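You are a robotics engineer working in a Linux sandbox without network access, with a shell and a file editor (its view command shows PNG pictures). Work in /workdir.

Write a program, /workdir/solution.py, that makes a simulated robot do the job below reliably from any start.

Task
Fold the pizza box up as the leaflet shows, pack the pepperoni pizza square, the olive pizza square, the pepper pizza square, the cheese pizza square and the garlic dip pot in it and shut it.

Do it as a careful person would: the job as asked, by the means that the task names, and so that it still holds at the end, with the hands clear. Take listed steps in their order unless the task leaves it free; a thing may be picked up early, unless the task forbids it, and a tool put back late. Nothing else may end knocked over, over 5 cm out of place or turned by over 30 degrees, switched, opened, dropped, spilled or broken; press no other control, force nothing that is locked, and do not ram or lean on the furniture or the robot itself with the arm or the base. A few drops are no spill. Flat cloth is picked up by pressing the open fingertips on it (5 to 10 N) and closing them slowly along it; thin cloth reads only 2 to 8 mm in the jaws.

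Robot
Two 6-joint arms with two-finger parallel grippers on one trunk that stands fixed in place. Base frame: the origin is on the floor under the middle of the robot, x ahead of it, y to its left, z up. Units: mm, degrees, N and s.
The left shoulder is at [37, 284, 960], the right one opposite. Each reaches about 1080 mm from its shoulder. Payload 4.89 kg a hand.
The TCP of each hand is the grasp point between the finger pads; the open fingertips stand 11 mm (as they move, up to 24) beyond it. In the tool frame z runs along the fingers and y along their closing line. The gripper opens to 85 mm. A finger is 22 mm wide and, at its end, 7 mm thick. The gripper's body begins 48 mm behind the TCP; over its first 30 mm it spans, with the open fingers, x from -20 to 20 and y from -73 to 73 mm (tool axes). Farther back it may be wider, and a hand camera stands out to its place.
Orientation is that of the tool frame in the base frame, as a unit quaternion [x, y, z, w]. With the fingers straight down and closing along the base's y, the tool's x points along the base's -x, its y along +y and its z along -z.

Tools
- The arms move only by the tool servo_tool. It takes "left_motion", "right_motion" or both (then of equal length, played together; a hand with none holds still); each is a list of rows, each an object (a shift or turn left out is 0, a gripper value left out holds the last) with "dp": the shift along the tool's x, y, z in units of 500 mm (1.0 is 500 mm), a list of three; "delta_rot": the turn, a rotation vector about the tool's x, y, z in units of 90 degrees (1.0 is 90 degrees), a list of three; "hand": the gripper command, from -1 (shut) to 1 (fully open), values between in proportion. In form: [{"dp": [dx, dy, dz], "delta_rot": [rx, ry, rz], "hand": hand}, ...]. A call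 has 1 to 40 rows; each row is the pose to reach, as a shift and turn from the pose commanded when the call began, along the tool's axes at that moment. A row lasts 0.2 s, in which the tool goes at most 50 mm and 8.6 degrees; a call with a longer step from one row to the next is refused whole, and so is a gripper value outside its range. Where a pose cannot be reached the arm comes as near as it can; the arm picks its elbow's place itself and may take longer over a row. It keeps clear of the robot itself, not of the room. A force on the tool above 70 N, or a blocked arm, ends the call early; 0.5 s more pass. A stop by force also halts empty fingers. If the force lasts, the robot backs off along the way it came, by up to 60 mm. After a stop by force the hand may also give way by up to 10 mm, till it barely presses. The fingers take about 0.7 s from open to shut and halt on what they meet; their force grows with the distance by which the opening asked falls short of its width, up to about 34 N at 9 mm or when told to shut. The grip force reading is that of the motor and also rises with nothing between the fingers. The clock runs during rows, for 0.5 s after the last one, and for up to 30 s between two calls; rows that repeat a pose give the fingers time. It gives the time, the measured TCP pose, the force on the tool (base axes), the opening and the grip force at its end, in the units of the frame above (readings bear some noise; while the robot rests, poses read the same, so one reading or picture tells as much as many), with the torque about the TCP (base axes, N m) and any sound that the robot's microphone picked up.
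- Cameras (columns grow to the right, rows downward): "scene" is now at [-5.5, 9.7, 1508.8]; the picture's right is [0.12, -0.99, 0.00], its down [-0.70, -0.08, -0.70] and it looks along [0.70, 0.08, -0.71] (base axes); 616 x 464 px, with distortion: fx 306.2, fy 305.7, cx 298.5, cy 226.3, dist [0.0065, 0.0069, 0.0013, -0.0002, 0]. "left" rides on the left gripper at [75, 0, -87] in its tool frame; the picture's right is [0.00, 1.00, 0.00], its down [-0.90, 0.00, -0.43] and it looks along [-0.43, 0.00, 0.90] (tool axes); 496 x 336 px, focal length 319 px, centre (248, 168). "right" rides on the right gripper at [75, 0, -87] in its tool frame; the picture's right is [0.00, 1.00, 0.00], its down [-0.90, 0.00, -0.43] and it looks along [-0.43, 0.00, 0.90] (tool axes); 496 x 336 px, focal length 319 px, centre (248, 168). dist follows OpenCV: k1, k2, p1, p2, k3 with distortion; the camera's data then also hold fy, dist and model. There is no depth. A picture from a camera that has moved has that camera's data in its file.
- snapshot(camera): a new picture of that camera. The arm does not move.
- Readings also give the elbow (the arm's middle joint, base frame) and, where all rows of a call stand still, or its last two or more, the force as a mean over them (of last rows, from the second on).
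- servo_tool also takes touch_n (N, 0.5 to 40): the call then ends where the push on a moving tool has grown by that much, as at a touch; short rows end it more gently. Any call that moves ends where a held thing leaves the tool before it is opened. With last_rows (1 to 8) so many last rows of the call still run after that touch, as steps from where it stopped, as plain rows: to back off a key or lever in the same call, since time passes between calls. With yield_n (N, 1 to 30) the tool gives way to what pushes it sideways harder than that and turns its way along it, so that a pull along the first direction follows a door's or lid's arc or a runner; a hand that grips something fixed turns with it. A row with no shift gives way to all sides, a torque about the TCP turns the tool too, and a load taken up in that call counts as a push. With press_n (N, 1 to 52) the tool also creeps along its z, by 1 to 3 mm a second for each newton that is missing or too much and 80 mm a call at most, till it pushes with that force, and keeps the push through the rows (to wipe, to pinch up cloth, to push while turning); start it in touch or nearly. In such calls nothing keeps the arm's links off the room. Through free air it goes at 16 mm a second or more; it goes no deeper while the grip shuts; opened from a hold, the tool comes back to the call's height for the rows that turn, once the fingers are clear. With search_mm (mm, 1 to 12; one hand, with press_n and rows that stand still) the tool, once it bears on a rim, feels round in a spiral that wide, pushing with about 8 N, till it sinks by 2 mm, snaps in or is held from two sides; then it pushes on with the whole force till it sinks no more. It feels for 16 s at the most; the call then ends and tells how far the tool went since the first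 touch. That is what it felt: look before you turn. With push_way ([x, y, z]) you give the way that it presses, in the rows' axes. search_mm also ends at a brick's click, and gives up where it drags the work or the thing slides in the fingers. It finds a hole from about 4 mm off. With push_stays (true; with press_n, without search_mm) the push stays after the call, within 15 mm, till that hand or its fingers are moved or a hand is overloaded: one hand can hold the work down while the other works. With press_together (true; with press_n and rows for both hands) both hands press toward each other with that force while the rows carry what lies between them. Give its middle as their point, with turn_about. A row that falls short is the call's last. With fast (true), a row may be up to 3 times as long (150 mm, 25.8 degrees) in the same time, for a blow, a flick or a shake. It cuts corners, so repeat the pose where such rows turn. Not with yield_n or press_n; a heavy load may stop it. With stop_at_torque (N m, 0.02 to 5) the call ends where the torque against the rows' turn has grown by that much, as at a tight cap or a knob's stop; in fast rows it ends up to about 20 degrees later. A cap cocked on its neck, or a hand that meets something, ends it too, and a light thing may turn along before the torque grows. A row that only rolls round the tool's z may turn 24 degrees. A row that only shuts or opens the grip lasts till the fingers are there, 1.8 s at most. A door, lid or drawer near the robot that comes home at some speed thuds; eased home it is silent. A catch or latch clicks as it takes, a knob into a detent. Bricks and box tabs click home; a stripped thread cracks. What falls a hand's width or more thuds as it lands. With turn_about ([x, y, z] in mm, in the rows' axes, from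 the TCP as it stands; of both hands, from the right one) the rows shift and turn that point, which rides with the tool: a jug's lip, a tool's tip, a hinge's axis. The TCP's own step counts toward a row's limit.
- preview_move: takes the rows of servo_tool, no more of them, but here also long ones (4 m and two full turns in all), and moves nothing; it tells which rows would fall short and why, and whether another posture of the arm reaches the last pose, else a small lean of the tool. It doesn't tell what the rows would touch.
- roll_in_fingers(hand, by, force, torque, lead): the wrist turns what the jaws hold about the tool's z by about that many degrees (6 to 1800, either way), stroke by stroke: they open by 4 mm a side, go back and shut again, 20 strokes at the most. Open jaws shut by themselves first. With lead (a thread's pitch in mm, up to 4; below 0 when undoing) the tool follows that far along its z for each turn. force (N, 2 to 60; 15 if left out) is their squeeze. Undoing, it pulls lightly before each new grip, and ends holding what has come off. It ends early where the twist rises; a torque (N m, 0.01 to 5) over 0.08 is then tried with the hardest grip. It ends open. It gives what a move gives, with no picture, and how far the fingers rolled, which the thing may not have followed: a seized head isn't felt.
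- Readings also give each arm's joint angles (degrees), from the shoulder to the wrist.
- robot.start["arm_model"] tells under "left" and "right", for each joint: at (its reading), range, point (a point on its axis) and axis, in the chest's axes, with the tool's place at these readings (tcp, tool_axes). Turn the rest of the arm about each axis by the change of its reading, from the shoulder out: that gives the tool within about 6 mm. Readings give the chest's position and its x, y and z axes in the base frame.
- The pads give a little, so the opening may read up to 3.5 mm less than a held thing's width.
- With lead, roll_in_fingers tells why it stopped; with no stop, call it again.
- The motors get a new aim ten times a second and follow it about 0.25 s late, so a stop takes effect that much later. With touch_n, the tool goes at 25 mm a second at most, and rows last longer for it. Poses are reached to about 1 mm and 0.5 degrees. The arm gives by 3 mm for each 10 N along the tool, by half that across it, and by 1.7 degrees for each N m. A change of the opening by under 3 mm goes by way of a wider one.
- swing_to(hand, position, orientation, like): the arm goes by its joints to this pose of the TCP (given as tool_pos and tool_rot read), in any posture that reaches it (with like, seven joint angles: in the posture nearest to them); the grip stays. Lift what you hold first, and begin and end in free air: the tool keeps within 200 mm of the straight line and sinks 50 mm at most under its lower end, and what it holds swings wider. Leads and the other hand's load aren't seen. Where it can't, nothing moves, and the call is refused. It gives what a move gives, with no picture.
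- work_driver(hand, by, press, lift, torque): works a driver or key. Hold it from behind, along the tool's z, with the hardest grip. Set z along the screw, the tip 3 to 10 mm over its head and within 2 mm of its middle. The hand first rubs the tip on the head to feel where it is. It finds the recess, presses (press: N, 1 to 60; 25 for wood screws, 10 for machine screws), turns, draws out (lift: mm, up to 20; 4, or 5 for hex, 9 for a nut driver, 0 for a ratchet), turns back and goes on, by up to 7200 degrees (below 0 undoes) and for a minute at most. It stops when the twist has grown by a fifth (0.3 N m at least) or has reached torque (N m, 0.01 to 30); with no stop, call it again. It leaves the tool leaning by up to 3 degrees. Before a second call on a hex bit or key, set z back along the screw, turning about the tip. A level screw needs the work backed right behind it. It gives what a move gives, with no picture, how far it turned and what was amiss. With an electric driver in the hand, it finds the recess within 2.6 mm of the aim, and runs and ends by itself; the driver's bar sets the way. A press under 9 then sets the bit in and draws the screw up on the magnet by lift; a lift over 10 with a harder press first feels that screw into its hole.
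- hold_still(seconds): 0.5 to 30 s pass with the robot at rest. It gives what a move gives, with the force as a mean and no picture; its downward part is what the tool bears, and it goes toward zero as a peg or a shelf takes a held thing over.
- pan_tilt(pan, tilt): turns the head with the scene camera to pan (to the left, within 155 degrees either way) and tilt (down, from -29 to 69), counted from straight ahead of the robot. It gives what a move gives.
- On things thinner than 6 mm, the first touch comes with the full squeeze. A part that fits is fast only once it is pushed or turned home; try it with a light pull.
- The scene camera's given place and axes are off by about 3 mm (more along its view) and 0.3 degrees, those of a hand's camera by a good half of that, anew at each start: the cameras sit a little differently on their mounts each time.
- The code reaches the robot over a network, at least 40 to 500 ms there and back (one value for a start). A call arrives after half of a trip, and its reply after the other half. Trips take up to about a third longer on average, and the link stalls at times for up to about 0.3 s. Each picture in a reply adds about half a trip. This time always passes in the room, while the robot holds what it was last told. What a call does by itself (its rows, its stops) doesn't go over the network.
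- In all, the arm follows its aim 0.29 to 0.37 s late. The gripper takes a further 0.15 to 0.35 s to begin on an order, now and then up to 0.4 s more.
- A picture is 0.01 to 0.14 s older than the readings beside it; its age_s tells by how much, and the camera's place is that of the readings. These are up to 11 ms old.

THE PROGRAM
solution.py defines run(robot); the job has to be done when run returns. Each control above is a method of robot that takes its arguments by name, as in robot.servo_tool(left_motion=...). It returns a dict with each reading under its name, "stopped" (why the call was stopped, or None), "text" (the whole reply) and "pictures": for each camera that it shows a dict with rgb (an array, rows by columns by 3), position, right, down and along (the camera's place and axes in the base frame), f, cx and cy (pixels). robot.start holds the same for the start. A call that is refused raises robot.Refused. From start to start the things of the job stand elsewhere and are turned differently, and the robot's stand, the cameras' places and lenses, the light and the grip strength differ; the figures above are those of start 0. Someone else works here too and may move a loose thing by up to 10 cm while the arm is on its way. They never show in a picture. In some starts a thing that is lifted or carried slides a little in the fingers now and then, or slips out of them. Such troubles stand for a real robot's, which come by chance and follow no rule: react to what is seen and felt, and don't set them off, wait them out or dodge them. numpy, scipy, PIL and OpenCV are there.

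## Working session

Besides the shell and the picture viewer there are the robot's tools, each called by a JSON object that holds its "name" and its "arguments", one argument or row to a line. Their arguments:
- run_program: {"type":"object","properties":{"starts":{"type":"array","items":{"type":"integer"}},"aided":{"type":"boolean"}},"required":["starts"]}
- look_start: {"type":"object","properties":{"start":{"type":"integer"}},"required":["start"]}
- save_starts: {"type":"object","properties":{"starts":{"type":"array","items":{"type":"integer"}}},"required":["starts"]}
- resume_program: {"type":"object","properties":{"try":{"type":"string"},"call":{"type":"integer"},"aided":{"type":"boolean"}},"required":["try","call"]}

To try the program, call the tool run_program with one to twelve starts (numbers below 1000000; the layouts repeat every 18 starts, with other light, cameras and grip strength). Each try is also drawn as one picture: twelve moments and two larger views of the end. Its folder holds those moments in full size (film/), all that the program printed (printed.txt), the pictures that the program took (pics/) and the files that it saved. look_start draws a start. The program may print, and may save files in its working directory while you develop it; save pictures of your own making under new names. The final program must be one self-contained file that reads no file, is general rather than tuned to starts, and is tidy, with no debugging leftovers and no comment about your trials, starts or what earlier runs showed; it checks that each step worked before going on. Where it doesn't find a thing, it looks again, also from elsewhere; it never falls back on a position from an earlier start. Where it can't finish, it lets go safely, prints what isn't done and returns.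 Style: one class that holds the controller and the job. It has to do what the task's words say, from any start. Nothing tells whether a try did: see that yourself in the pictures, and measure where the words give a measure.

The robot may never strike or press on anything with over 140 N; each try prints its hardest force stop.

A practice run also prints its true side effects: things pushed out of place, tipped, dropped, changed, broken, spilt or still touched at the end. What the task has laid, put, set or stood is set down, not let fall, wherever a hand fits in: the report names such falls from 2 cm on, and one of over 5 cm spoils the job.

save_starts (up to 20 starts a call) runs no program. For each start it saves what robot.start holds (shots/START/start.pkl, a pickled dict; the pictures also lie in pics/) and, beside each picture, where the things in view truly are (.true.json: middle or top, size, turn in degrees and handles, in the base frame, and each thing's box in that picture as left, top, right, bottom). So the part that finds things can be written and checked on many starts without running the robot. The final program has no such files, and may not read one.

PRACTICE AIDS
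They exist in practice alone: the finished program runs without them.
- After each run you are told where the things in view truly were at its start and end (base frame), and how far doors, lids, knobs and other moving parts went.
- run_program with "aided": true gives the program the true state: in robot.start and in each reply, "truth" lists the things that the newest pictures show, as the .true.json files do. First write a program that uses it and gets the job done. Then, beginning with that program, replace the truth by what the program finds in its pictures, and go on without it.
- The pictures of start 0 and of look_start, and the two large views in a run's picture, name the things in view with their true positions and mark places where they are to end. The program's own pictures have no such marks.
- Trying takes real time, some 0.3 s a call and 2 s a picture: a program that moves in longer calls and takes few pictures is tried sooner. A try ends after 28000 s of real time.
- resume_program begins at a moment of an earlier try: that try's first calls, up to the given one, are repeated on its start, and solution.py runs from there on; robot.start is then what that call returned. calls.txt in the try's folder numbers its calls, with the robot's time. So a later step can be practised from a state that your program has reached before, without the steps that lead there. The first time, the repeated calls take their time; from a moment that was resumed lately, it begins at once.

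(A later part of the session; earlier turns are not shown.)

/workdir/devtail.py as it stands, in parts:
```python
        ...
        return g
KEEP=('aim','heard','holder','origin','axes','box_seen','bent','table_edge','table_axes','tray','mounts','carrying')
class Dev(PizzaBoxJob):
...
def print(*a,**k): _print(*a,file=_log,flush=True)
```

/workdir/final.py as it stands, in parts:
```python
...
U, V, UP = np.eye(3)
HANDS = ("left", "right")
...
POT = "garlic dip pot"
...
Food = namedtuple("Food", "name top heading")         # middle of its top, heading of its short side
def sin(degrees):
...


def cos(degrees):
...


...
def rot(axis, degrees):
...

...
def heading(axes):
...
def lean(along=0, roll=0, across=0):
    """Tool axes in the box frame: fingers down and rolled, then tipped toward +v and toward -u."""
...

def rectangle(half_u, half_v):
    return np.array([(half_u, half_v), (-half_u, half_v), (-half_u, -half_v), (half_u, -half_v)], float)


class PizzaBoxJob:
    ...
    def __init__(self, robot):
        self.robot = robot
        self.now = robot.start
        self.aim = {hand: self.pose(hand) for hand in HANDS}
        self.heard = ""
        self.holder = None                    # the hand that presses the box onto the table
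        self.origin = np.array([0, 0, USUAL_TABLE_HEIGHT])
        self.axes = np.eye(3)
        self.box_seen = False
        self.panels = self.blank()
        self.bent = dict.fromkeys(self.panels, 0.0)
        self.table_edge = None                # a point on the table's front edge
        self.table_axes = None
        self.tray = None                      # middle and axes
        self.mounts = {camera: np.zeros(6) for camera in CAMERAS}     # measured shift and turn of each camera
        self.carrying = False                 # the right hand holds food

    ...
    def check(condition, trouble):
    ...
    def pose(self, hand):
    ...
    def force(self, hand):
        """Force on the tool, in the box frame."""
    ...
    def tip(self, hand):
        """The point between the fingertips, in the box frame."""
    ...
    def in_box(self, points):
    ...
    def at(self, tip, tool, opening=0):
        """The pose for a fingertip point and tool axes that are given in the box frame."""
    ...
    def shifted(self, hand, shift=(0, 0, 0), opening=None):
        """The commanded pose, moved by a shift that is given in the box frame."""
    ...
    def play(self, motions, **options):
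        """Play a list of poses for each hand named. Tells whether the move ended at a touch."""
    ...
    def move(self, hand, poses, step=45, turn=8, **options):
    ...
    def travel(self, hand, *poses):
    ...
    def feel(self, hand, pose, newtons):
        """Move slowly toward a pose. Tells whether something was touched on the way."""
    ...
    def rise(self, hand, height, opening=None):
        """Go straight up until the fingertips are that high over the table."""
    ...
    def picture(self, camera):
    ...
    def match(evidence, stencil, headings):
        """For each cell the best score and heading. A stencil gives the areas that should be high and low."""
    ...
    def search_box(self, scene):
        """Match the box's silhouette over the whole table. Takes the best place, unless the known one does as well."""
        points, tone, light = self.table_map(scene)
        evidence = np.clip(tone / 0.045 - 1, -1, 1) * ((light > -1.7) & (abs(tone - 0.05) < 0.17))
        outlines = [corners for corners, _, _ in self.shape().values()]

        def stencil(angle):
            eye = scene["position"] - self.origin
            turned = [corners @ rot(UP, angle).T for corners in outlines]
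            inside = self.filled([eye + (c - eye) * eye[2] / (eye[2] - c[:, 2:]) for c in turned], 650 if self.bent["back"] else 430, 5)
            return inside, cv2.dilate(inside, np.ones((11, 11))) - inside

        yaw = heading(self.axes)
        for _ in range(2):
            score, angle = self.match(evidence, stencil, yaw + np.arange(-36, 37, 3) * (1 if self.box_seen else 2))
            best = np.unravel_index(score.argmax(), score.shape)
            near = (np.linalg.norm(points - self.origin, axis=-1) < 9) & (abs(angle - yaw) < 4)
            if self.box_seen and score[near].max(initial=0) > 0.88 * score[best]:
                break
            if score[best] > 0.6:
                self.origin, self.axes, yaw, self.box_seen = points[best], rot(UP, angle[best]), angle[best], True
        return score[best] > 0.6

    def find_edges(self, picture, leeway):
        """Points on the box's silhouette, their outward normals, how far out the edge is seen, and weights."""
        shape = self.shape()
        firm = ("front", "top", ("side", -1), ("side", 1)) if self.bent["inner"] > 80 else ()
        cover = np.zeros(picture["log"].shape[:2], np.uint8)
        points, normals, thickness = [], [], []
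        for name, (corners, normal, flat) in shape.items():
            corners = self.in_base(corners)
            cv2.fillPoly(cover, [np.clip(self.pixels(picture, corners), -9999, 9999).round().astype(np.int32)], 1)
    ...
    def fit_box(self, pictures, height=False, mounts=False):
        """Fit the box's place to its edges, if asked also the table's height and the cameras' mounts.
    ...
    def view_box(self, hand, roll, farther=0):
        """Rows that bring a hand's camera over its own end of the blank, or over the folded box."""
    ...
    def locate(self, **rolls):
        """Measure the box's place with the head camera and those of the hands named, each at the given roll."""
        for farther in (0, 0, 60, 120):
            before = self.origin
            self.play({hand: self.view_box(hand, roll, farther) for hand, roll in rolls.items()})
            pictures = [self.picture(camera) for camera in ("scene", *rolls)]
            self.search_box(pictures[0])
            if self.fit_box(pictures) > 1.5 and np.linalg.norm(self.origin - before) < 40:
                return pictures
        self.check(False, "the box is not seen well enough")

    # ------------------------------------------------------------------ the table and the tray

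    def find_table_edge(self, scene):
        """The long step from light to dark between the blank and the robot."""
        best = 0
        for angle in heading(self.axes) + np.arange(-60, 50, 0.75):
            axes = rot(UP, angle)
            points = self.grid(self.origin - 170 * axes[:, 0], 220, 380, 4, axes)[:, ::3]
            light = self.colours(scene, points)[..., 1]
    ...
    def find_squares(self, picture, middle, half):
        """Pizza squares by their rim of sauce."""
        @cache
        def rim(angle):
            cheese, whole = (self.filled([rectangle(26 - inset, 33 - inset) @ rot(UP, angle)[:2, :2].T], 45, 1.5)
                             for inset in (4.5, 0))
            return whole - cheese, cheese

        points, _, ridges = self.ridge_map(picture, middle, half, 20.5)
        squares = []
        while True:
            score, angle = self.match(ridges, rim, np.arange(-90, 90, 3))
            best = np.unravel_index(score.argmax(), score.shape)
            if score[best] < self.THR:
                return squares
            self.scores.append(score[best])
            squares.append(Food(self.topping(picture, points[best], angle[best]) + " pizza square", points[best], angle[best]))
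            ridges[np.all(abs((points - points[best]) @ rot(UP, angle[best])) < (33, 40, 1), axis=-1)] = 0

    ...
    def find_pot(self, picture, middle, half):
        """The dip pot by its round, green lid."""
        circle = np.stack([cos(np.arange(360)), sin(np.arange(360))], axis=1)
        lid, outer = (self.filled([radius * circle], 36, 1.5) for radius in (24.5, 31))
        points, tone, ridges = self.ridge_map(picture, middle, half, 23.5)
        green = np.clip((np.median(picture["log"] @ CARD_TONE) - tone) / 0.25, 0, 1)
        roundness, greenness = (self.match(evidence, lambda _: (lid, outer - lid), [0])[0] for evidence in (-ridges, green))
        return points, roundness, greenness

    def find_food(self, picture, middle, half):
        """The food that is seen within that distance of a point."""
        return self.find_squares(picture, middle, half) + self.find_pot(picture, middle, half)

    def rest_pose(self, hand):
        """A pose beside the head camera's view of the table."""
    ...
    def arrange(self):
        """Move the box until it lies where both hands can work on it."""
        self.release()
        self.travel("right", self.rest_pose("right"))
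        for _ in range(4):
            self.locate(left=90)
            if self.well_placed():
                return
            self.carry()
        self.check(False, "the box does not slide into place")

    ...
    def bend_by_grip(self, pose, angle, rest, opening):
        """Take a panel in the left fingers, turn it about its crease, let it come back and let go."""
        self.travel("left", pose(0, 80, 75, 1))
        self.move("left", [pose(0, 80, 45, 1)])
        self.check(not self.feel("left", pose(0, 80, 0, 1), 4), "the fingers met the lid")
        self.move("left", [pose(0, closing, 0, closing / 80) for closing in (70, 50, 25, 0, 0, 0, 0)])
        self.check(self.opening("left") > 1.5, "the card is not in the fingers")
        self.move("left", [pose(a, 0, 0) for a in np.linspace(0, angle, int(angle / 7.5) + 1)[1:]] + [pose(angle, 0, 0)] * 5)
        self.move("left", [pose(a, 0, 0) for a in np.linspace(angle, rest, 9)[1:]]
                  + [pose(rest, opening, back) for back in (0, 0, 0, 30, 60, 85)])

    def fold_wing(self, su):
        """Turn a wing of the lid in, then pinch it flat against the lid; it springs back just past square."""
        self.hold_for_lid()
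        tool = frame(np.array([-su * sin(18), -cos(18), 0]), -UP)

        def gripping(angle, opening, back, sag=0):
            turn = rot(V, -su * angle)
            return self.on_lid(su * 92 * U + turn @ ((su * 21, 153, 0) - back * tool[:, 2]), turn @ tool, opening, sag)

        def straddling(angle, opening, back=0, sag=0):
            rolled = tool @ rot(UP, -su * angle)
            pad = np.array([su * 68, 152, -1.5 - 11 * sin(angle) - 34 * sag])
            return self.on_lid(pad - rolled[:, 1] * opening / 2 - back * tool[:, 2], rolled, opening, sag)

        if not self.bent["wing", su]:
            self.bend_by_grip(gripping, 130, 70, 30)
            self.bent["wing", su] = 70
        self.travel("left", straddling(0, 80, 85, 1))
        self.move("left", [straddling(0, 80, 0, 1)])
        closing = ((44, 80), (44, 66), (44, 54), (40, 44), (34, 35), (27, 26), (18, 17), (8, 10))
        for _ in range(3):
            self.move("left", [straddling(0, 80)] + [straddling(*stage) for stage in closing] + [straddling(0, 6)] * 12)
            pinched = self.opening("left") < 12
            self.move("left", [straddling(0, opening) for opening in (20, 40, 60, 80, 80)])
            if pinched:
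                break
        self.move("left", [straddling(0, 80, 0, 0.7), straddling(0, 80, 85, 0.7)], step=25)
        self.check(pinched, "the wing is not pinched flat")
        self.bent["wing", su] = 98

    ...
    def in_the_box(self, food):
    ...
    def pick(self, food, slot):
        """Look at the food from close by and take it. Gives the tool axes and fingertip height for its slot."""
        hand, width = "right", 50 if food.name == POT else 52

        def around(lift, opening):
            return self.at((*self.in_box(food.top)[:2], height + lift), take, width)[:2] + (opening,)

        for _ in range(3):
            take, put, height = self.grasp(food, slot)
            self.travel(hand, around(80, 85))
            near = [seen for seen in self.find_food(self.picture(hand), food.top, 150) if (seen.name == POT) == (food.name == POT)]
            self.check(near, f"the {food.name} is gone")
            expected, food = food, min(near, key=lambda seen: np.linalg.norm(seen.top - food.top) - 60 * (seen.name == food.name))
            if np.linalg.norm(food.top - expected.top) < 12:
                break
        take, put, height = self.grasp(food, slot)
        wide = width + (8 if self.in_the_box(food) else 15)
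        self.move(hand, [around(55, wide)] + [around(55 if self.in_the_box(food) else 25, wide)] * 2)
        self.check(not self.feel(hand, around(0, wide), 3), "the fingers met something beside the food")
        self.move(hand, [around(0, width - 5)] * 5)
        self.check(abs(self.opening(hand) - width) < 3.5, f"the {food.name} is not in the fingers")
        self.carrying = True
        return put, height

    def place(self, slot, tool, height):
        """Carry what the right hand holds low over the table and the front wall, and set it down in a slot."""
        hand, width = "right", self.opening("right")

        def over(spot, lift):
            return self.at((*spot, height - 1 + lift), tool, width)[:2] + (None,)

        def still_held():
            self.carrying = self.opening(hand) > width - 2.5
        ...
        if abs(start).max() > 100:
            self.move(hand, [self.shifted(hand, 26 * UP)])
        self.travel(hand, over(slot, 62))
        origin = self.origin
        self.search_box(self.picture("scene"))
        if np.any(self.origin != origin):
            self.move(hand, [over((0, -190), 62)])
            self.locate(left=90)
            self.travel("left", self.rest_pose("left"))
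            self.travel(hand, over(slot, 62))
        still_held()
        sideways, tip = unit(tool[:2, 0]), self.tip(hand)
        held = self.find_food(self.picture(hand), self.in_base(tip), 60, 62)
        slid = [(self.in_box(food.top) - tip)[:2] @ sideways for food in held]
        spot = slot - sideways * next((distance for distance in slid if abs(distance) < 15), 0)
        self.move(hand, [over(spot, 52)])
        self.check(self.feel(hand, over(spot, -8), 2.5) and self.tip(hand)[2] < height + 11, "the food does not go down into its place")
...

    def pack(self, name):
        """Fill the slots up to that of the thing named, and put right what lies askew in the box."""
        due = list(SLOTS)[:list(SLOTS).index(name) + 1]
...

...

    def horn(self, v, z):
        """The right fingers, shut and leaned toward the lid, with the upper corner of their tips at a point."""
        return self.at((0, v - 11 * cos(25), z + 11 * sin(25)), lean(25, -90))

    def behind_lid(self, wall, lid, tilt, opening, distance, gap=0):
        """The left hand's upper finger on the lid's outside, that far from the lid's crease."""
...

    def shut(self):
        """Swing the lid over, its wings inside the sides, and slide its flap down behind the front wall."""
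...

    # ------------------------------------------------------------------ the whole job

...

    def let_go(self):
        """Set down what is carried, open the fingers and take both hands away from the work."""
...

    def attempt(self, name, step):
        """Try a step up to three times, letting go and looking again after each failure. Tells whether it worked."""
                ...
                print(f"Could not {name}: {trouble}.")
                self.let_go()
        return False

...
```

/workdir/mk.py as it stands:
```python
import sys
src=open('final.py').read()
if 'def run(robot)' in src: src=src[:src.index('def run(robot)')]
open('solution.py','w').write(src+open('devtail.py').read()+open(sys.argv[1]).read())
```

View /workdir/v/a.png

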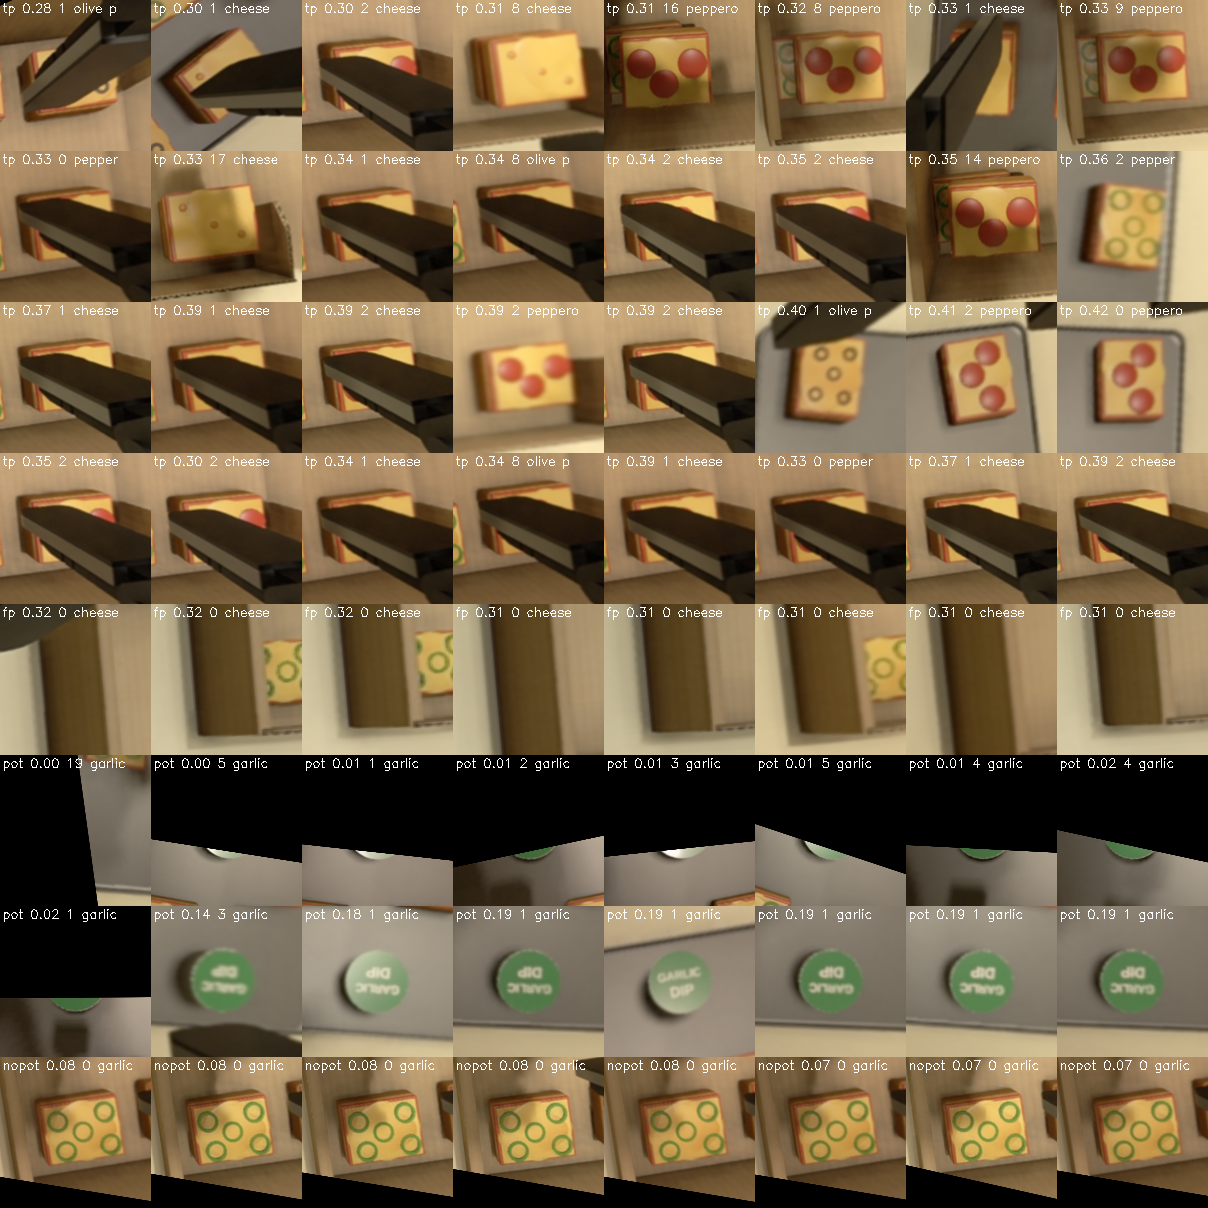

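```bash
cd /workdir && python3 - <<'E'
s=open('final.py').read()
def rep(a,b,n=1):
    global s
    assert s.count(a)==n,(a,s.count(a))
    s=s.replace(a,b)
def between(a,b,new):
    global s
    i=s.index(a); j=s.index(b,i)
    s=s[:i]+new+s[j:]
rep('''            if score[best] < self.THR:
                return squares
            self.scores.append(score[best])
''','''            if score[best] < 0.34:
                return squares
''')
rep('''        return points, roundness, greenness
''','''        score = roundness * np.maximum(greenness, 0)
        return [Food(POT, points.reshape(-1, 3)[score.argmax()], None)] if score.max() > 0.11 else []
''')
rep('''        """The food that is seen within that distance of a point."""
        return self.find_squares(picture, middle, half) + self.find_pot(picture, middle, half)
''','''        """The food that is seen within that distance of a point. Nothing can lie where the box's walls stand."""
        found = self.find_squares(picture, middle, half) + self.find_pot(picture, middle, half)
        return [food for food in found if not 78 < abs(self.in_box(food.top)[:2]).max() < 128]
''')
rep('''        self.carrying = False                 # the right hand holds food''','''        self.taken_from = None                # while the right hand holds food, the pose at which it took it''')
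# search
between('''        yaw = heading(self.axes)
        for _ in range(2):''','''    def find_edges(''','''        yaw, seen, distance = heading(self.axes), self.box_seen, np.linalg.norm(points - self.origin, axis=-1)
        for _ in range(2):
            score, angle = self.match(evidence, stencil, yaw + (np.arange(-42, 43, 3) if seen else np.arange(-75, 76, 3)))
            score[seen & (distance > 160)] = 0
            best = np.unravel_index(score.argmax(), score.shape)
            if score[best] < 0.6 or seen and score[(distance < 9) & (abs(angle - yaw) < 4)].max(initial=0) > 0.88 * score[best]:
                break
            self.origin, self.axes, self.box_seen = points[best], rot(UP, angle[best]), True
        return score[best] > 0.6

''')
rep('''        """Match the box's silhouette over the whole table. Takes the best place, unless the known one does as well."""''',
'''        """Match the box's silhouette on the table. Takes the best place, unless the known one does as well."""''')
between('''        for farther in (0, 0, 60, 120):''','''    # ------------------------------------------------------------------ the table and the tray''','''        known = self.origin, self.axes
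        for farther in (0, 0, 60, 120):
            looked_at = self.origin
            self.play({hand: self.view_box(hand, roll, farther) for hand, roll in rolls.items()})
            pictures = [self.picture(camera) for camera in ("scene", *rolls)]
            self.origin, self.axes = known
            self.search_box(pictures[0])
            if self.fit_box(pictures) > 1.5 and np.linalg.norm(self.origin - looked_at) < 40:
                return pictures
        self.origin, self.axes = known
        self.check(False, "the box is not seen well enough")

''')
# lid paths
rep('''        self.travel("left", pose(0, 80, 75, 1))
''','''        place, tool, _ = outside = pose(0, 80, 95, 1)
        self.travel("left", (place + 70 * UP, tool, 80), outside)
''')
rep('''        self.travel("left", straddling(0, 80, 85, 1))
''','''        place, tool_outside, _ = outside = straddling(0, 80, 105, 1)
        self.travel("left", (place + 50 * UP, tool_outside, 80), outside)
''')
rep('''straddling(0, 80, 85, 0.7)], step=25)
''','''straddling(0, 80, 110, 0.7)], step=25)
        self.rise("left", 300)
''')
# pick / place
between('''            near = [seen for seen in self.find_food(self.picture(hand)''','''            if np.linalg.norm(food.top - expected.top) < 12:''','''            near = [seen for seen in self.find_food(self.picture(hand), food.top, 60 if self.in_the_box(food) else 150)
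                    if (seen.name == POT) == (food.name == POT) and self.in_the_box(seen) == self.in_the_box(food)]
            self.check(near, f"the {food.name} is gone")
            expected, food = food, min(near, key=lambda seen: np.linalg.norm(seen.top - food.top) - 60 * (seen.name == food.name))
''')
rep('''        self.carrying = True
''','''        self.taken_from = self.pose(hand)
''')
between('''    def place(self, slot, tool, height):''','''    def pack(self''','''    def check_grip(self):
        """Make sure that the food is still in the fingers."""
        if self.opening("right") < 47.5:
            self.taken_from = None
        self.check(self.taken_from, "the food slipped out of the fingers")

    def set_down(self, place, tool):
        """Lower the food toward a pose of the hand until it bears, and let go of it."""
        hand = "right"
        self.travel(hand, (place + 62 * UP, tool, None), (place + 52 * UP, tool, None))
        self.check_grip()
        bears = self.feel(hand, (place - 8 * UP, tool, None), 2.5)
        self.check_grip()
        self.check(bears and self.pose(hand)[0][2] < place[2] + 12, "the food does not go down into its place")
        self.move(hand, [self.shifted(hand, opening=self.opening(hand) + 8)] * 3)
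        self.taken_from = None
        self.move(hand, [self.shifted(hand, lift * UP) for lift in (12, 40, 75)], step=20)
        self.aim[hand] = self.pose(hand)

    def place(self, slot, tool, height):
        """Carry what the right hand holds low over the table and the front wall, and set it down in a slot."""
        hand, start = "right", self.tip("right")[:2]

        def over(spot, lift):
            return self.at((*spot, height - 1 + lift), tool, 51)[:2] + (None,)

        self.move(hand, [self.shifted(hand, lift * UP) for lift in (12, 36)], step=15)
        self.check_grip()
        if abs(start).max() > 190:
            self.travel(hand, over(start * 150 / abs(start).max(), 36))
            self.check_grip()
        if abs(start).max() > 100:
            self.move(hand, [self.shifted(hand, 26 * UP)])
        origin = self.origin
        self.search_box(self.picture("scene"))
        self.check(np.all(self.origin == origin), "the box has been moved")
        self.set_down(*over(slot, 0)[:2])

''')
# shutting
between('''    def horn(self, v, z):''','''    def behind_lid(''','''    def horn(self, v, z):
        """The right fingers, shut and leaned toward the lid, with the leading corner of their tips at a point."""
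        return self.at((0, v - 11 * cos(25), z - 11 * sin(25)), lean(25, -90))

''')
between('''    def shut(self):''','''    # ------------------------------------------------------------------ the whole job''','''    def swing_lid(self):
        """Push the lid over until its wings are inside the sides. The right fingers keep the box from sliding."""
        self.travel("right", self.horn(-150, 100), self.horn(-130, 39))
        self.travel("left", self.at((0, 330, 290), lean(-30)), self.at((0, 350, 150), lean(-60)))
        self.move("left", [self.behind_lid(33, 18, 60, 0, 50, 35)])
        self.move("right", [self.horn(-104, 39)], step=10)
        stages = np.array([(33, 18, 60, 0, 50, 12), (40, 24, 58, 0, 50, 0), (58, 30, 50, 0, 50, 0), (76, 35, 40, 10, 50, 0),
                           (89, 40, 30, 40, 52, 0), (91, 50, 24, 58, 58, 0), (91, 62, 20, 68, 64, 0), (91, 73, 18, 72, 67, 0)])
        self.bent.update(back=46, lid=38)
        self.move("left", [self.behind_lid(*stage) for stage in refined(stages, 3)])
        self.check(np.linalg.norm(self.force("left")) < 10, "the lid catches on the sides")

    def tuck_flap(self):
        """Push the flap upright with the right fingers and keep it so while the left hand lowers the lid."""
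        self.move("right", [self.horn(-128, 42), self.horn(-130, 93), self.horn(-108, 93)], step=20)
        self.move("right", [self.horn(-94, 85), self.horn(-81, 82)], step=4)
        stages = refined(np.array([(0, -81, 82), (5.5, -83, 67), (9.5, -87, 64), (13, -95, 64), (16, -106, 66)]), 4)
        blocked = self.play({"left": [self.shifted("left", -drop * UP) for drop, _, _ in stages],
                             "right": [self.horn(v, z) for _, v, z in stages]}, touch_n=14)
        self.check(not blocked, "the flap does not go in behind the front wall")

    def shut(self):
        """Swing the lid over, tuck its flap in behind the front wall and press it home."""
        self.arrange()
        self.swing_lid()
        self.tuck_flap()
        self.move("right", [self.horn(-112, 70), self.horn(-112, 100), self.horn(-60, 100)], step=20)
        self.feel("right", self.horn(-60, 48), 12)
        self.check(self.tip("right")[2] < 58, "the lid does not go down")
        self.move("left", [self.shifted("left", lift * UP, 82) for lift in (0, 0, 0, 10, 30, 60, 100)])
        self.rise("right", 110)
        self.robot.hold_still(seconds=3)
        self.feel("right", self.horn(-60, 48), 2)
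        shut = self.tip("right")[2] < 60
        self.rise("right", 110)
        self.check(shut, "the lid does not stay shut")

''')
rep('''def rectangle(half_u, half_v):''','''def refined(stages, parts):
    """A table of stages with each interval divided into so many parts."""
    return np.concatenate([np.linspace(a, b, parts, endpoint=False) for a, b in zip(stages, stages[1:])] + [stages[-1:]])


def rectangle(half_u, half_v):''')
between('''    def let_go(self):''','''    def attempt(self''','''    def put_back(self):
        """Return the food in the right hand to where it was taken from."""
        if self.taken_from:
            self.rise("right", 76)
            self.set_down(*self.taken_from)

    def back_off(self, hand):
        """Open the fingers a little and draw them back along themselves."""
        if self.tip(hand)[2] < 280:
            opening, back = min(85, self.opening(hand) + 10), -self.aim[hand][1][:, 2] @ self.axes
            self.move(hand, [self.shifted(hand, distance * back, opening) for distance in (2, 2, 2, 15, 40, 75, 110)])
            self.rise(hand, 130 if hand == "right" else 280)

    def park(self, hand):
        self.travel(hand, self.rest_pose(hand))

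    def let_go(self):
        """Set down what is carried, open the fingers and take both hands away from the work."""
        hands = HANDS if self.holder == "right" else HANDS[::-1]
        for stage in [self.put_back] + [partial(move, hand) for hand in hands for move in (self.back_off, self.park)]:
            self.aim = {hand: self.pose(hand) for hand in HANDS}
            try:
                stage()
            except (RuntimeError, self.robot.Refused) as trouble:
                print(f"While letting go: {trouble}.")
        self.holder = self.taken_from = None

''')
rep('''self.travel("right", self.rest_pose("right"))''','''self.park("right")''')
rep('''self.travel("left", self.rest_pose("left"))''','''self.park("left")''',2)
rep('''            self.let_go()
            print("The box is folded''','''            self.park("right")
            self.park("left")
            print("The box is folded''')
open('final.py','w').write(s)
d=open('devtail.py').read().replace("'carrying')","'taken_from')"); open('devtail.py','w').write(d)
E
python3 dry.py 2>&1 | tail -40; sed -n '/^STEP 1 /,/^STEP 3/p' runs/039_start34/log.txt | cut -c1-190 | sed -n '28,75p'
```

```text
0 [691.3 197.5] -1 [698.4 123.4] 8 t=652
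1 [697. 205.] -0 [704.  130.3] 8 t=650
2 [700.1 213.2] 0 [707. 138.] 8 t=650
3 [695.3 209.6] -0 [702.3 136.7] 8 t=649
4 [674.3 263.8] -44 [665.2 205.8] 8 t=641
5 [668.9 257. ] -46 [659.5 200.5] 8 t=656
6 [699.9 253.9] -1 [707.  180.3] 8 t=653
7 [692.3 183.4] 0 [699.2 108. ] 8 t=651
8 [697.8 193.5] 0 [704.8 118.4] 8 t=652
9 [697.5 234.9] -1 [704.6 161.3] 8 t=663
10 [699.3 250.5] -0 [706.3 175.6] 8 t=654
11 [695.3 106.1] -0 [702.3  32.1] 8 t=652
12 [683.8 269.4] -45 [678.1 216. ] 8 t=661 
    8: span 808 l:scoop:26 j7 144 gap 85 cam 85
13 [693.9  85.2] 0 [700.8  10.7] 8 t=651
14 [744.3 113.6] 0 [751.2  38.4] 8 t=664 
    9: span 806 l:bend_by_grip:934 j7 157 gap 13 cam 117
15 [694.2 283.3] -1 [701.2 209.2] 8 t=663 
    1: span 799 r:hold:722 j7 98 gap 53 cam 30 
    9: span 809 l:bend_by_grip:934 j7 144 gap 13 cam 117
16 [739.  219.9] 1 [745.8 144.4] 8 t=661 
    2: span 811 l:carry:689 j7 110 gap 31 cam 34 
    9: span 827 l:bend_by_grip:934 j7 150 gap 13 cam 117
17 [739.2 235.6] -0 [746.2 161.1] 8 t=650 
    9: span 832 l:bend_by_grip:934 j7 149 gap 13 cam 117
#41 91s carry:680 l tip[99.2  0.8 28.7] e[-0.2  0.9  0.8] F[ 0.8 -1.   0.1] w3 g31 j-86 
#42 94s carry:681 l tip[99.5 -0.2 28.2] e[ 0.1 -0.1  0.2] F[ 0.5  0.3 -0.4] w40 g0 j-86 
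#43 96s rise:286 l tip[ 99.9  -0.1 111.2] e[0.5 0.  1.3] F[-0.5  0.4  0. ] w40 g0 j-86 
#44 99s locate:513 l tip[  1.4 318.4 199.3] e[ 1.4  1.5 -1.1] F[-0.8  0.7 -0.8] w85 g0 j-112 
   FIT sl  q=8.5 [741.9 226.  740.4] 0.1 err[-1.1  0.   0.4  0.1] RBE=-8 RS=83
#47 101s hold:707 l tip[  1.2 317.1 200.3] e[ 1.2  0.2 -0.1] F[-0.5  0.1 -0.5] w85 g0 j-112 
#48 106s hold:708 r tip[-22.7 -56.2  59.2] e[-4.7 -1.1 -0.7] F[-0.3 -0.4 -0.3] w0 g30 j-62 
#49 110s hold:710 r tip[-17.  -55.4   8.3] e[ 1.  -0.3 16.4] F[-0.4  1.   1. ] w0 g27 j-62 oF[-0.3 -0.3 -0.5] TOUCH
#50 112s press:281 r tip[-17.3 -55.5   8. ] e[ 0.5  0.8 -0.3] F[-4.  -0.1 31.5] w0 g26 j-62 oF[ 0.1  0.3 -0.6] 
#51 114s locate:513 l tip[  0.1 316.7 199.3] e[ 0.1 -0.2 -1.1] F[ 0.1 -0.5  0.3] w85 g0 j-112 oF[-4.4 -0.5 31.9] 
   FIT sl  q=7.1 [742.7 226.3 740.4] 0.2 err[-0.3 -0.7  0.4  0.2] RFE=-8 RS=82
#54 119s engage:736 l tip[-130.5  -10.9   28.4] e[-2.8  1.1 -1.8] F[0.1 0.4 1. ] w50 g0 j-83 oF[-3.7 -0.6 32.3] 
#55 122s engage:739 l tip[-127.8  -11.5    0.4] e[-0.2  0.5  6.2] F[-0.2  0.  -0.6] w50 g0 j-83 oF[-3.6  0.1 32.6] TOUCH
#56 125s press:281 l tip[-115.2  -11.2    0.4] e[ 7.9  0.2 -1.1] F[-14.5   4.    4.1] w51 g10 j-83 oF[ 1.3 -1.2 31.3] 
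#57 127s scoop:758 l tip[-113.1  -11.2    2.7] e[-10.    0.6 -23.4] F[-0.4 -0.7  0.8] w54 g0 j-83 oF[ 3.3 -0.8 29.5] stopped in row 7 (left hand): the held thing left the tool; the commanded
#58 130s scoop:758 l tip[-103.5  -11.4   25.8] e[-0.9  0.3  0.4] F[-0.3  0.2  0.2] w50 g0 j-83 oF[ 2.7 -0.9 30.9] 
#59 131s scoop:761 l tip[-133.1  -11.7   22.5] e[-2.  -0.1  0.9] F[-0.1  0.1 -0.5] w50 g0 j-82 oF[ 3.8 -1.1 31. ] 
#60 132s engage:738 l tip[-123.9  -11.4    9. ] e[-0.1  0.7 -0.1] F[-1.3  0.1  0.4] w50 g0 j-82 oF[ 2.7 -1.8 31.3] 
#61 134s engage:739 l tip[-123.   -12.5    0.3] e[ 0.8 -0.5  6.2] F[1.3 0.1 0.3] w50 g0 j-82 oF[ 3.3 -0.5 30. ] TOUCH
#62 137s press:281 l tip[-112.9  -11.6    0.7] e[ 5.7  0.9 -0.7] F[-16.9   1.8   4.1] w52 g9 j-83 oF[ 5.2 -0.8 29.3] 
#63 139s scoop:758 l tip[-111.8  -11.7    2.9] e[-11.    0.2 -23.2] F[-0.5  0.5  0.3] w54 g0 j-83 oF[ 6.9 -0.5 29.9] stopped in row 7 (left hand): the held thing left the tool; the commanded
#64 142s scoop:758 l tip[-106.5  -12.2   24.3] e[-5.9 -0.3 -1.5] F[-12.3   0.7   0.6] w52 g7 j-83 oF[ 6.6 -0.9 30.3] 
#65 143s scoop:761 l tip[-129.   -11.5   21.7] e[-0.6  0.4  0.3] F[-0.5 -0.5 -0.3] w50 g0 j-82 oF[ 6.3  0.1 30.4] 
#66 145s engage:738 l tip[-122.5  -12.5    8.8] e[-0.7 -0.7 -0.4] F[-0.2  0.9  0.1] w50 g0 j-82 oF[ 5.3 -0.1 30.9] 
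#67 146s engage:739 l tip[-121.6  -12.6    1. ] e[ 0.2 -0.8  6.8] F[-0.6  0.2 -0.5] w50 g0 j-82 oF[ 5.2 -0.  30.2] TOUCH
#68 149s press:281 l tip[-112.   -12.7    0.8] e[ 4.8 -0.  -0.6] F[-12.2   1.3   1.8] w51 g6 j-83 oF[ 7.1 -0.4 29.7] 
#69 154s fold_side:791 l tip[-35.6 -13.6  20. ] e[ 1.7 -0.6  0.6] F[-0.5 -0.2  0.2] w50 g0 j-83 oF[ 6.2 -0.4 31.5] 
#70 158s fold_side:794 l tip[-37.1 -11.5  24.1] e[ 1.  -0.  -0.3] F[-0.  -0.7 -0.1] w50 g0 j-83 oF[ 5.5 -0.5 29.8] 
#71 160s fold_side:798 l tip[-85.2 -11.3  91.4] e[ 1.1  0.2 -0.1] F[ 0.1 -0.6  0. ] w50 g0 j-83 oF[ 5.7  0.1 30. ] 
   FAILED the side slipped off the finger call 71
Could not fold the second side up: the side slipped off the finger.
#72 162s let_go:1168 l tip[-92.5 -10.7 163.6] e[-1.2  0.6  0.5] F[0.6 1.2 0.3] w60 g0 j-83 oF[ 4.8 -0.9 30. ] 
#73 164s rise:286 l tip[-92.4 -11.5 199.8] e[-0.5 -0.5  0. ] F[-0.7  0.7 -0.3] w60 g0 j-83 oF[ 4.8 -0.6 30.6] 
#74 168s let_go:1170 l tip[-251.1  193.4  340.3] e[ 0.8 -1.4  1.3] F[ 1.4 -0.3  0.9] w85 g0 j-18 oF[ 4.9 -1.7 31.1] 
#75 170s let_go:1168 r tip[-20.  -94.4  49.6] e[ -4.    1.  -16.1] F[0.  0.  0.2] w9 g0 j-65 oF[ 0.3  0.8 -0.1] 
#76 172s rise:286 r tip[-15.8 -91.9 197.9] e[ 4.2  2.5 -2.1] F[-0.1 -0.2  0.6] w9 g0 j-65 oF[-0.2 -0.4  0. ] 
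#77 176s let_go:1170 r tip[-256.9 -646.5  340.8] e[-1.6 -1.3  1.8] F[-1.3 -0.8 -0.1] w85 g0 j-19 oF[ 0.5  0.4 -0.2] 
#78 181s locate:513 l tip[  0.7 318.2 202.1] e[0.7 1.2 1.7] F[-0.1  0.3 -0.3] w85 g0 j-111 
   FIT sl  q=8.1 [747.2 219.9 740.4] -0.9 err[-0.8 -0.2  0.4  0.1] LS=9 RBE=-8 RS=82
#81 183s arrange:687 r tip[-247.5 -643.9  339.9] e[-0.3 -0.1  0.9] F[ 0.9 -0.3  0.4] w85 g0 j-18 
#82 185s locate:513 l tip[ -0.4 317.2 201.1] e[-0.4  0.3  0.7] F[ 0.8 -0.1 -1.3] w85 g0 j-112 
   FIT sl  q=7.8 [747.3 219.8 740.4] -0.9 err[-0.7 -0.2  0.4  0.1] LS=9 RBE=-8 RS=82
#85 187s hold:707 l tip[  0.4 316.3 200.6] e[ 0.4 -0.6  0.2] F[ 0.   0.  -0.3] w85 g0 j-111 
#86 192s hold:708 r tip[-16.7 -56.   60.6] e[ 1.2 -1.   0.7] F[-0.1 -0.1 -0.4] w0 g30 j-61 
#87 196s hold:710 r tip[-18.9 -55.2   8.4] e[-1.1 -0.1 16.5] F[-0.3 -0.4  0.2] w0 g27 j-61 oF[-0.5 -0.2 -0.4] TOUCH
#88 199s press:281 r tip[-19.2 -55.3   7.9] e[ 0.6  0.4 -0.7] F[-4.1 -0.3 30.6] w0 g27 j-61 oF[ 0.1  0.1 -0.9] 
#89 201s locate:513 l tip[  0.3 317.  200.4] e[0.3 0.1 0. ] F[-0.3  0.5 -0.3] w85 g0 j-111 oF[-4.1  0.8 30.9] 
   FIT sl  q=6.6 [747.8 219.8 740.4] -0.8 err[-0.2 -0.2  0.4  0.2] LS=9 RFE=-8 RS=82
```

```bash
cd /workdir; ls; wc -l final.py; cat e5.py; cat mk.py; cat devtail.py
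```

```text
__pycache__
dev.py
devtail.py
dr.py
dry.py
e1.py
e2.py
e3.py
e4.py
e5.py
f1.py
f2.py
f3.py
fd.py
fe.pkl
fe.py
fe2.pkl
fe2.py
final.py
final_v1.py
final_v2.py
fs.py
g1.py
g2.py
geo.py
job.py
job_aided_ok.py
lay.py
layouts.pkl
mk.py
off.py
pic.py
pics
r1.py
r2.py
runs
sheet.py
shots
show.py
solution.py
start0
t1.py
t2.py
t3.py
tr.py
tv.py
v
1239 final.py

def run(robot):
    j=Dev(Rob(robot)); j.TRIES=2; j.WATCH=('shut',); j.WATCHCAM=('scene',)
    try: j.run()
    except Exception: print(traceback.format_exc()); _print(traceback.format_exc()[-300:])
import sys
src=open('final.py').read()
if 'def run(robot)' in src: src=src[:src.index('def run(robot)')]
open('solution.py','w').write(src+open('devtail.py').read()+open(sys.argv[1]).read())

# ======================= development tail (not part of the final program)
import pickle, time, traceback
np.set_printoptions(precision=1,suppress=True,linewidth=220)
class Rob:
    def __init__(s,r): s.r=r; s.start=r.start; s.Refused=r.Refused; s.n=0; s.T={}; s.fresh={}; s.note(r.start)
    def note(s,o):
        t=o.get('truth')
        if t:
            if isinstance(t,dict): t=t['things']
            d={x['name']:x for x in t}; s.T.update(d); s.fresh.update(d)
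    def __getattr__(s,k):
        f=getattr(s.r,k)
        def g(**kw):
            o=f(**kw); s.n+=1
            if k=='snapshot': s.note(o)
            else: s.fresh={}
            return o
        return g
KEEP=('aim','heard','holder','origin','axes','box_seen','bent','table_edge','table_axes','tray','mounts','taken_from')
class Dev(PizzaBoxJob):
    npic=0
    def state(s): return {k:getattr(s,k) for k in KEEP}
    def send(s,motions,options):
        import sys as _s
        f=_s._getframe(1); names=[]
        while f:
            n=f.f_code.co_name
            if n not in('play','move','send','feel','travel','<dictcomp>','<lambda>'): names.append(f'{n}:{f.f_lineno}')
            if len(names)>=1: break
            f=f.f_back
        super().send(motions,options)
        st=s.now['stopped'] or ''
        for h,x in motions.items():
            o='left' if h=='right' else 'right'
            print(f"#{s.robot.n} {s.now['time']:.0f}s {names[0]} {h[0]} tip{s.tip(h)} e{s.axes.T@(s.pose(h)[0]-x[-1][0])} F{s.force(h)} w{s.opening(h):.0f} g{s.now[h+'_gripper_force']:.0f} j{s.now[h+'_joint angles'][-1]:.0f}"+(f" oF{s.force(o)}" if len(motions)==1 and s.holder else ''),'TOUCH' if 'as was asked' in st else st[:110],*[l[:200] for l in s.now['text'].split('\n') if any(k in l.lower() for k in('heard','short','out of reach'))])
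        if s.aided and names[0].split(':')[0] in s.WATCH or (s.aided and s.step_no in s.WATCH):
            for c in s.WATCHCAM: s.picture(c)
            print('      ->',s.truth())
    WATCH=(); WATCHCAM=('scene','right'); step_no=-1; TRIES=3
    def picture(s,camera):
        p=super().picture(camera)
        pickle.dump(dict(pic={k:v for k,v in p.items() if k!='log'},state=s.state(),truth=dict(s.robot.fresh)),open(f'p{s.robot.n:03d}_{camera}.pkl','wb'))
        return p
    def truth(s):
        b=s.robot.fresh.get('pizza box')
        e='' if not b else f"err{np.r_[s.axes.T@(s.origin-[*b['centre'][:2],740]),heading(s.axes)-b['yaw']]}"
        return e+' '+' '.join(''.join(w[0] for w in n[10:].split()).upper()+'=%.0f'%x['now'] for n,x in sorted(s.robot.fresh.items()) if 'now' in x and abs(x['now'])>2)
    def fit_box(s,pictures,**kw):
        q=super().fit_box(pictures,**kw)
        print(f"   FIT {''.join(p['camera'][0] for p in pictures)} {kw or ''} q={q:.1f} {s.origin} {heading(s.axes):.1f}",s.truth())
        return q
    def find_food(s,p,*a):
        F=super().find_food(p,*a); T=s.robot.fresh
        print('   FOOD',*[f"{f.name[:7]}{s.in_box(f.top)[:2]}"+('' if f.heading is None else '%.0f'%((f.heading-heading(s.axes)+90)%180-90))+(f" e{s.axes[:2,:2].T@(f.top[:2]-T[f.name]['centre'][:2])};" if f.name in T else ';') for f in F])
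        return F
    def attempt(s,name,step):
        k=[n for n,_ in s.steps()].index(name)
        print('STEP',k,name,'call',s.robot.n); pickle.dump(s.state(),open(f's{k}.pkl','wb'))
        s.step_no=k
        if s.TRIES==1:
            try: step(); ok=True
            except (RuntimeError,s.robot.Refused) as t: print('Could not',name,t); _print('Could not',name,str(t)[:100]); s.picture('left'); s.picture('right'); ok=False
        else: ok=super().attempt(name,step)
        if s.aided: s.picture('scene'); print('   AFTER',k,s.truth())
        return ok
    def check(s,c,t):
        if not c: print('   FAILED',t,'call',s.robot.n); _print(f"{s.now['time']:.0f}s #{s.robot.n} {t}"[:120])
        PizzaBoxJob.check(c,t)
    aided=property(lambda s:bool(s.robot.T))
_log=open('log.txt','w')
_print=print
def print(*a,**k): _print(*a,file=_log,flush=True)
```

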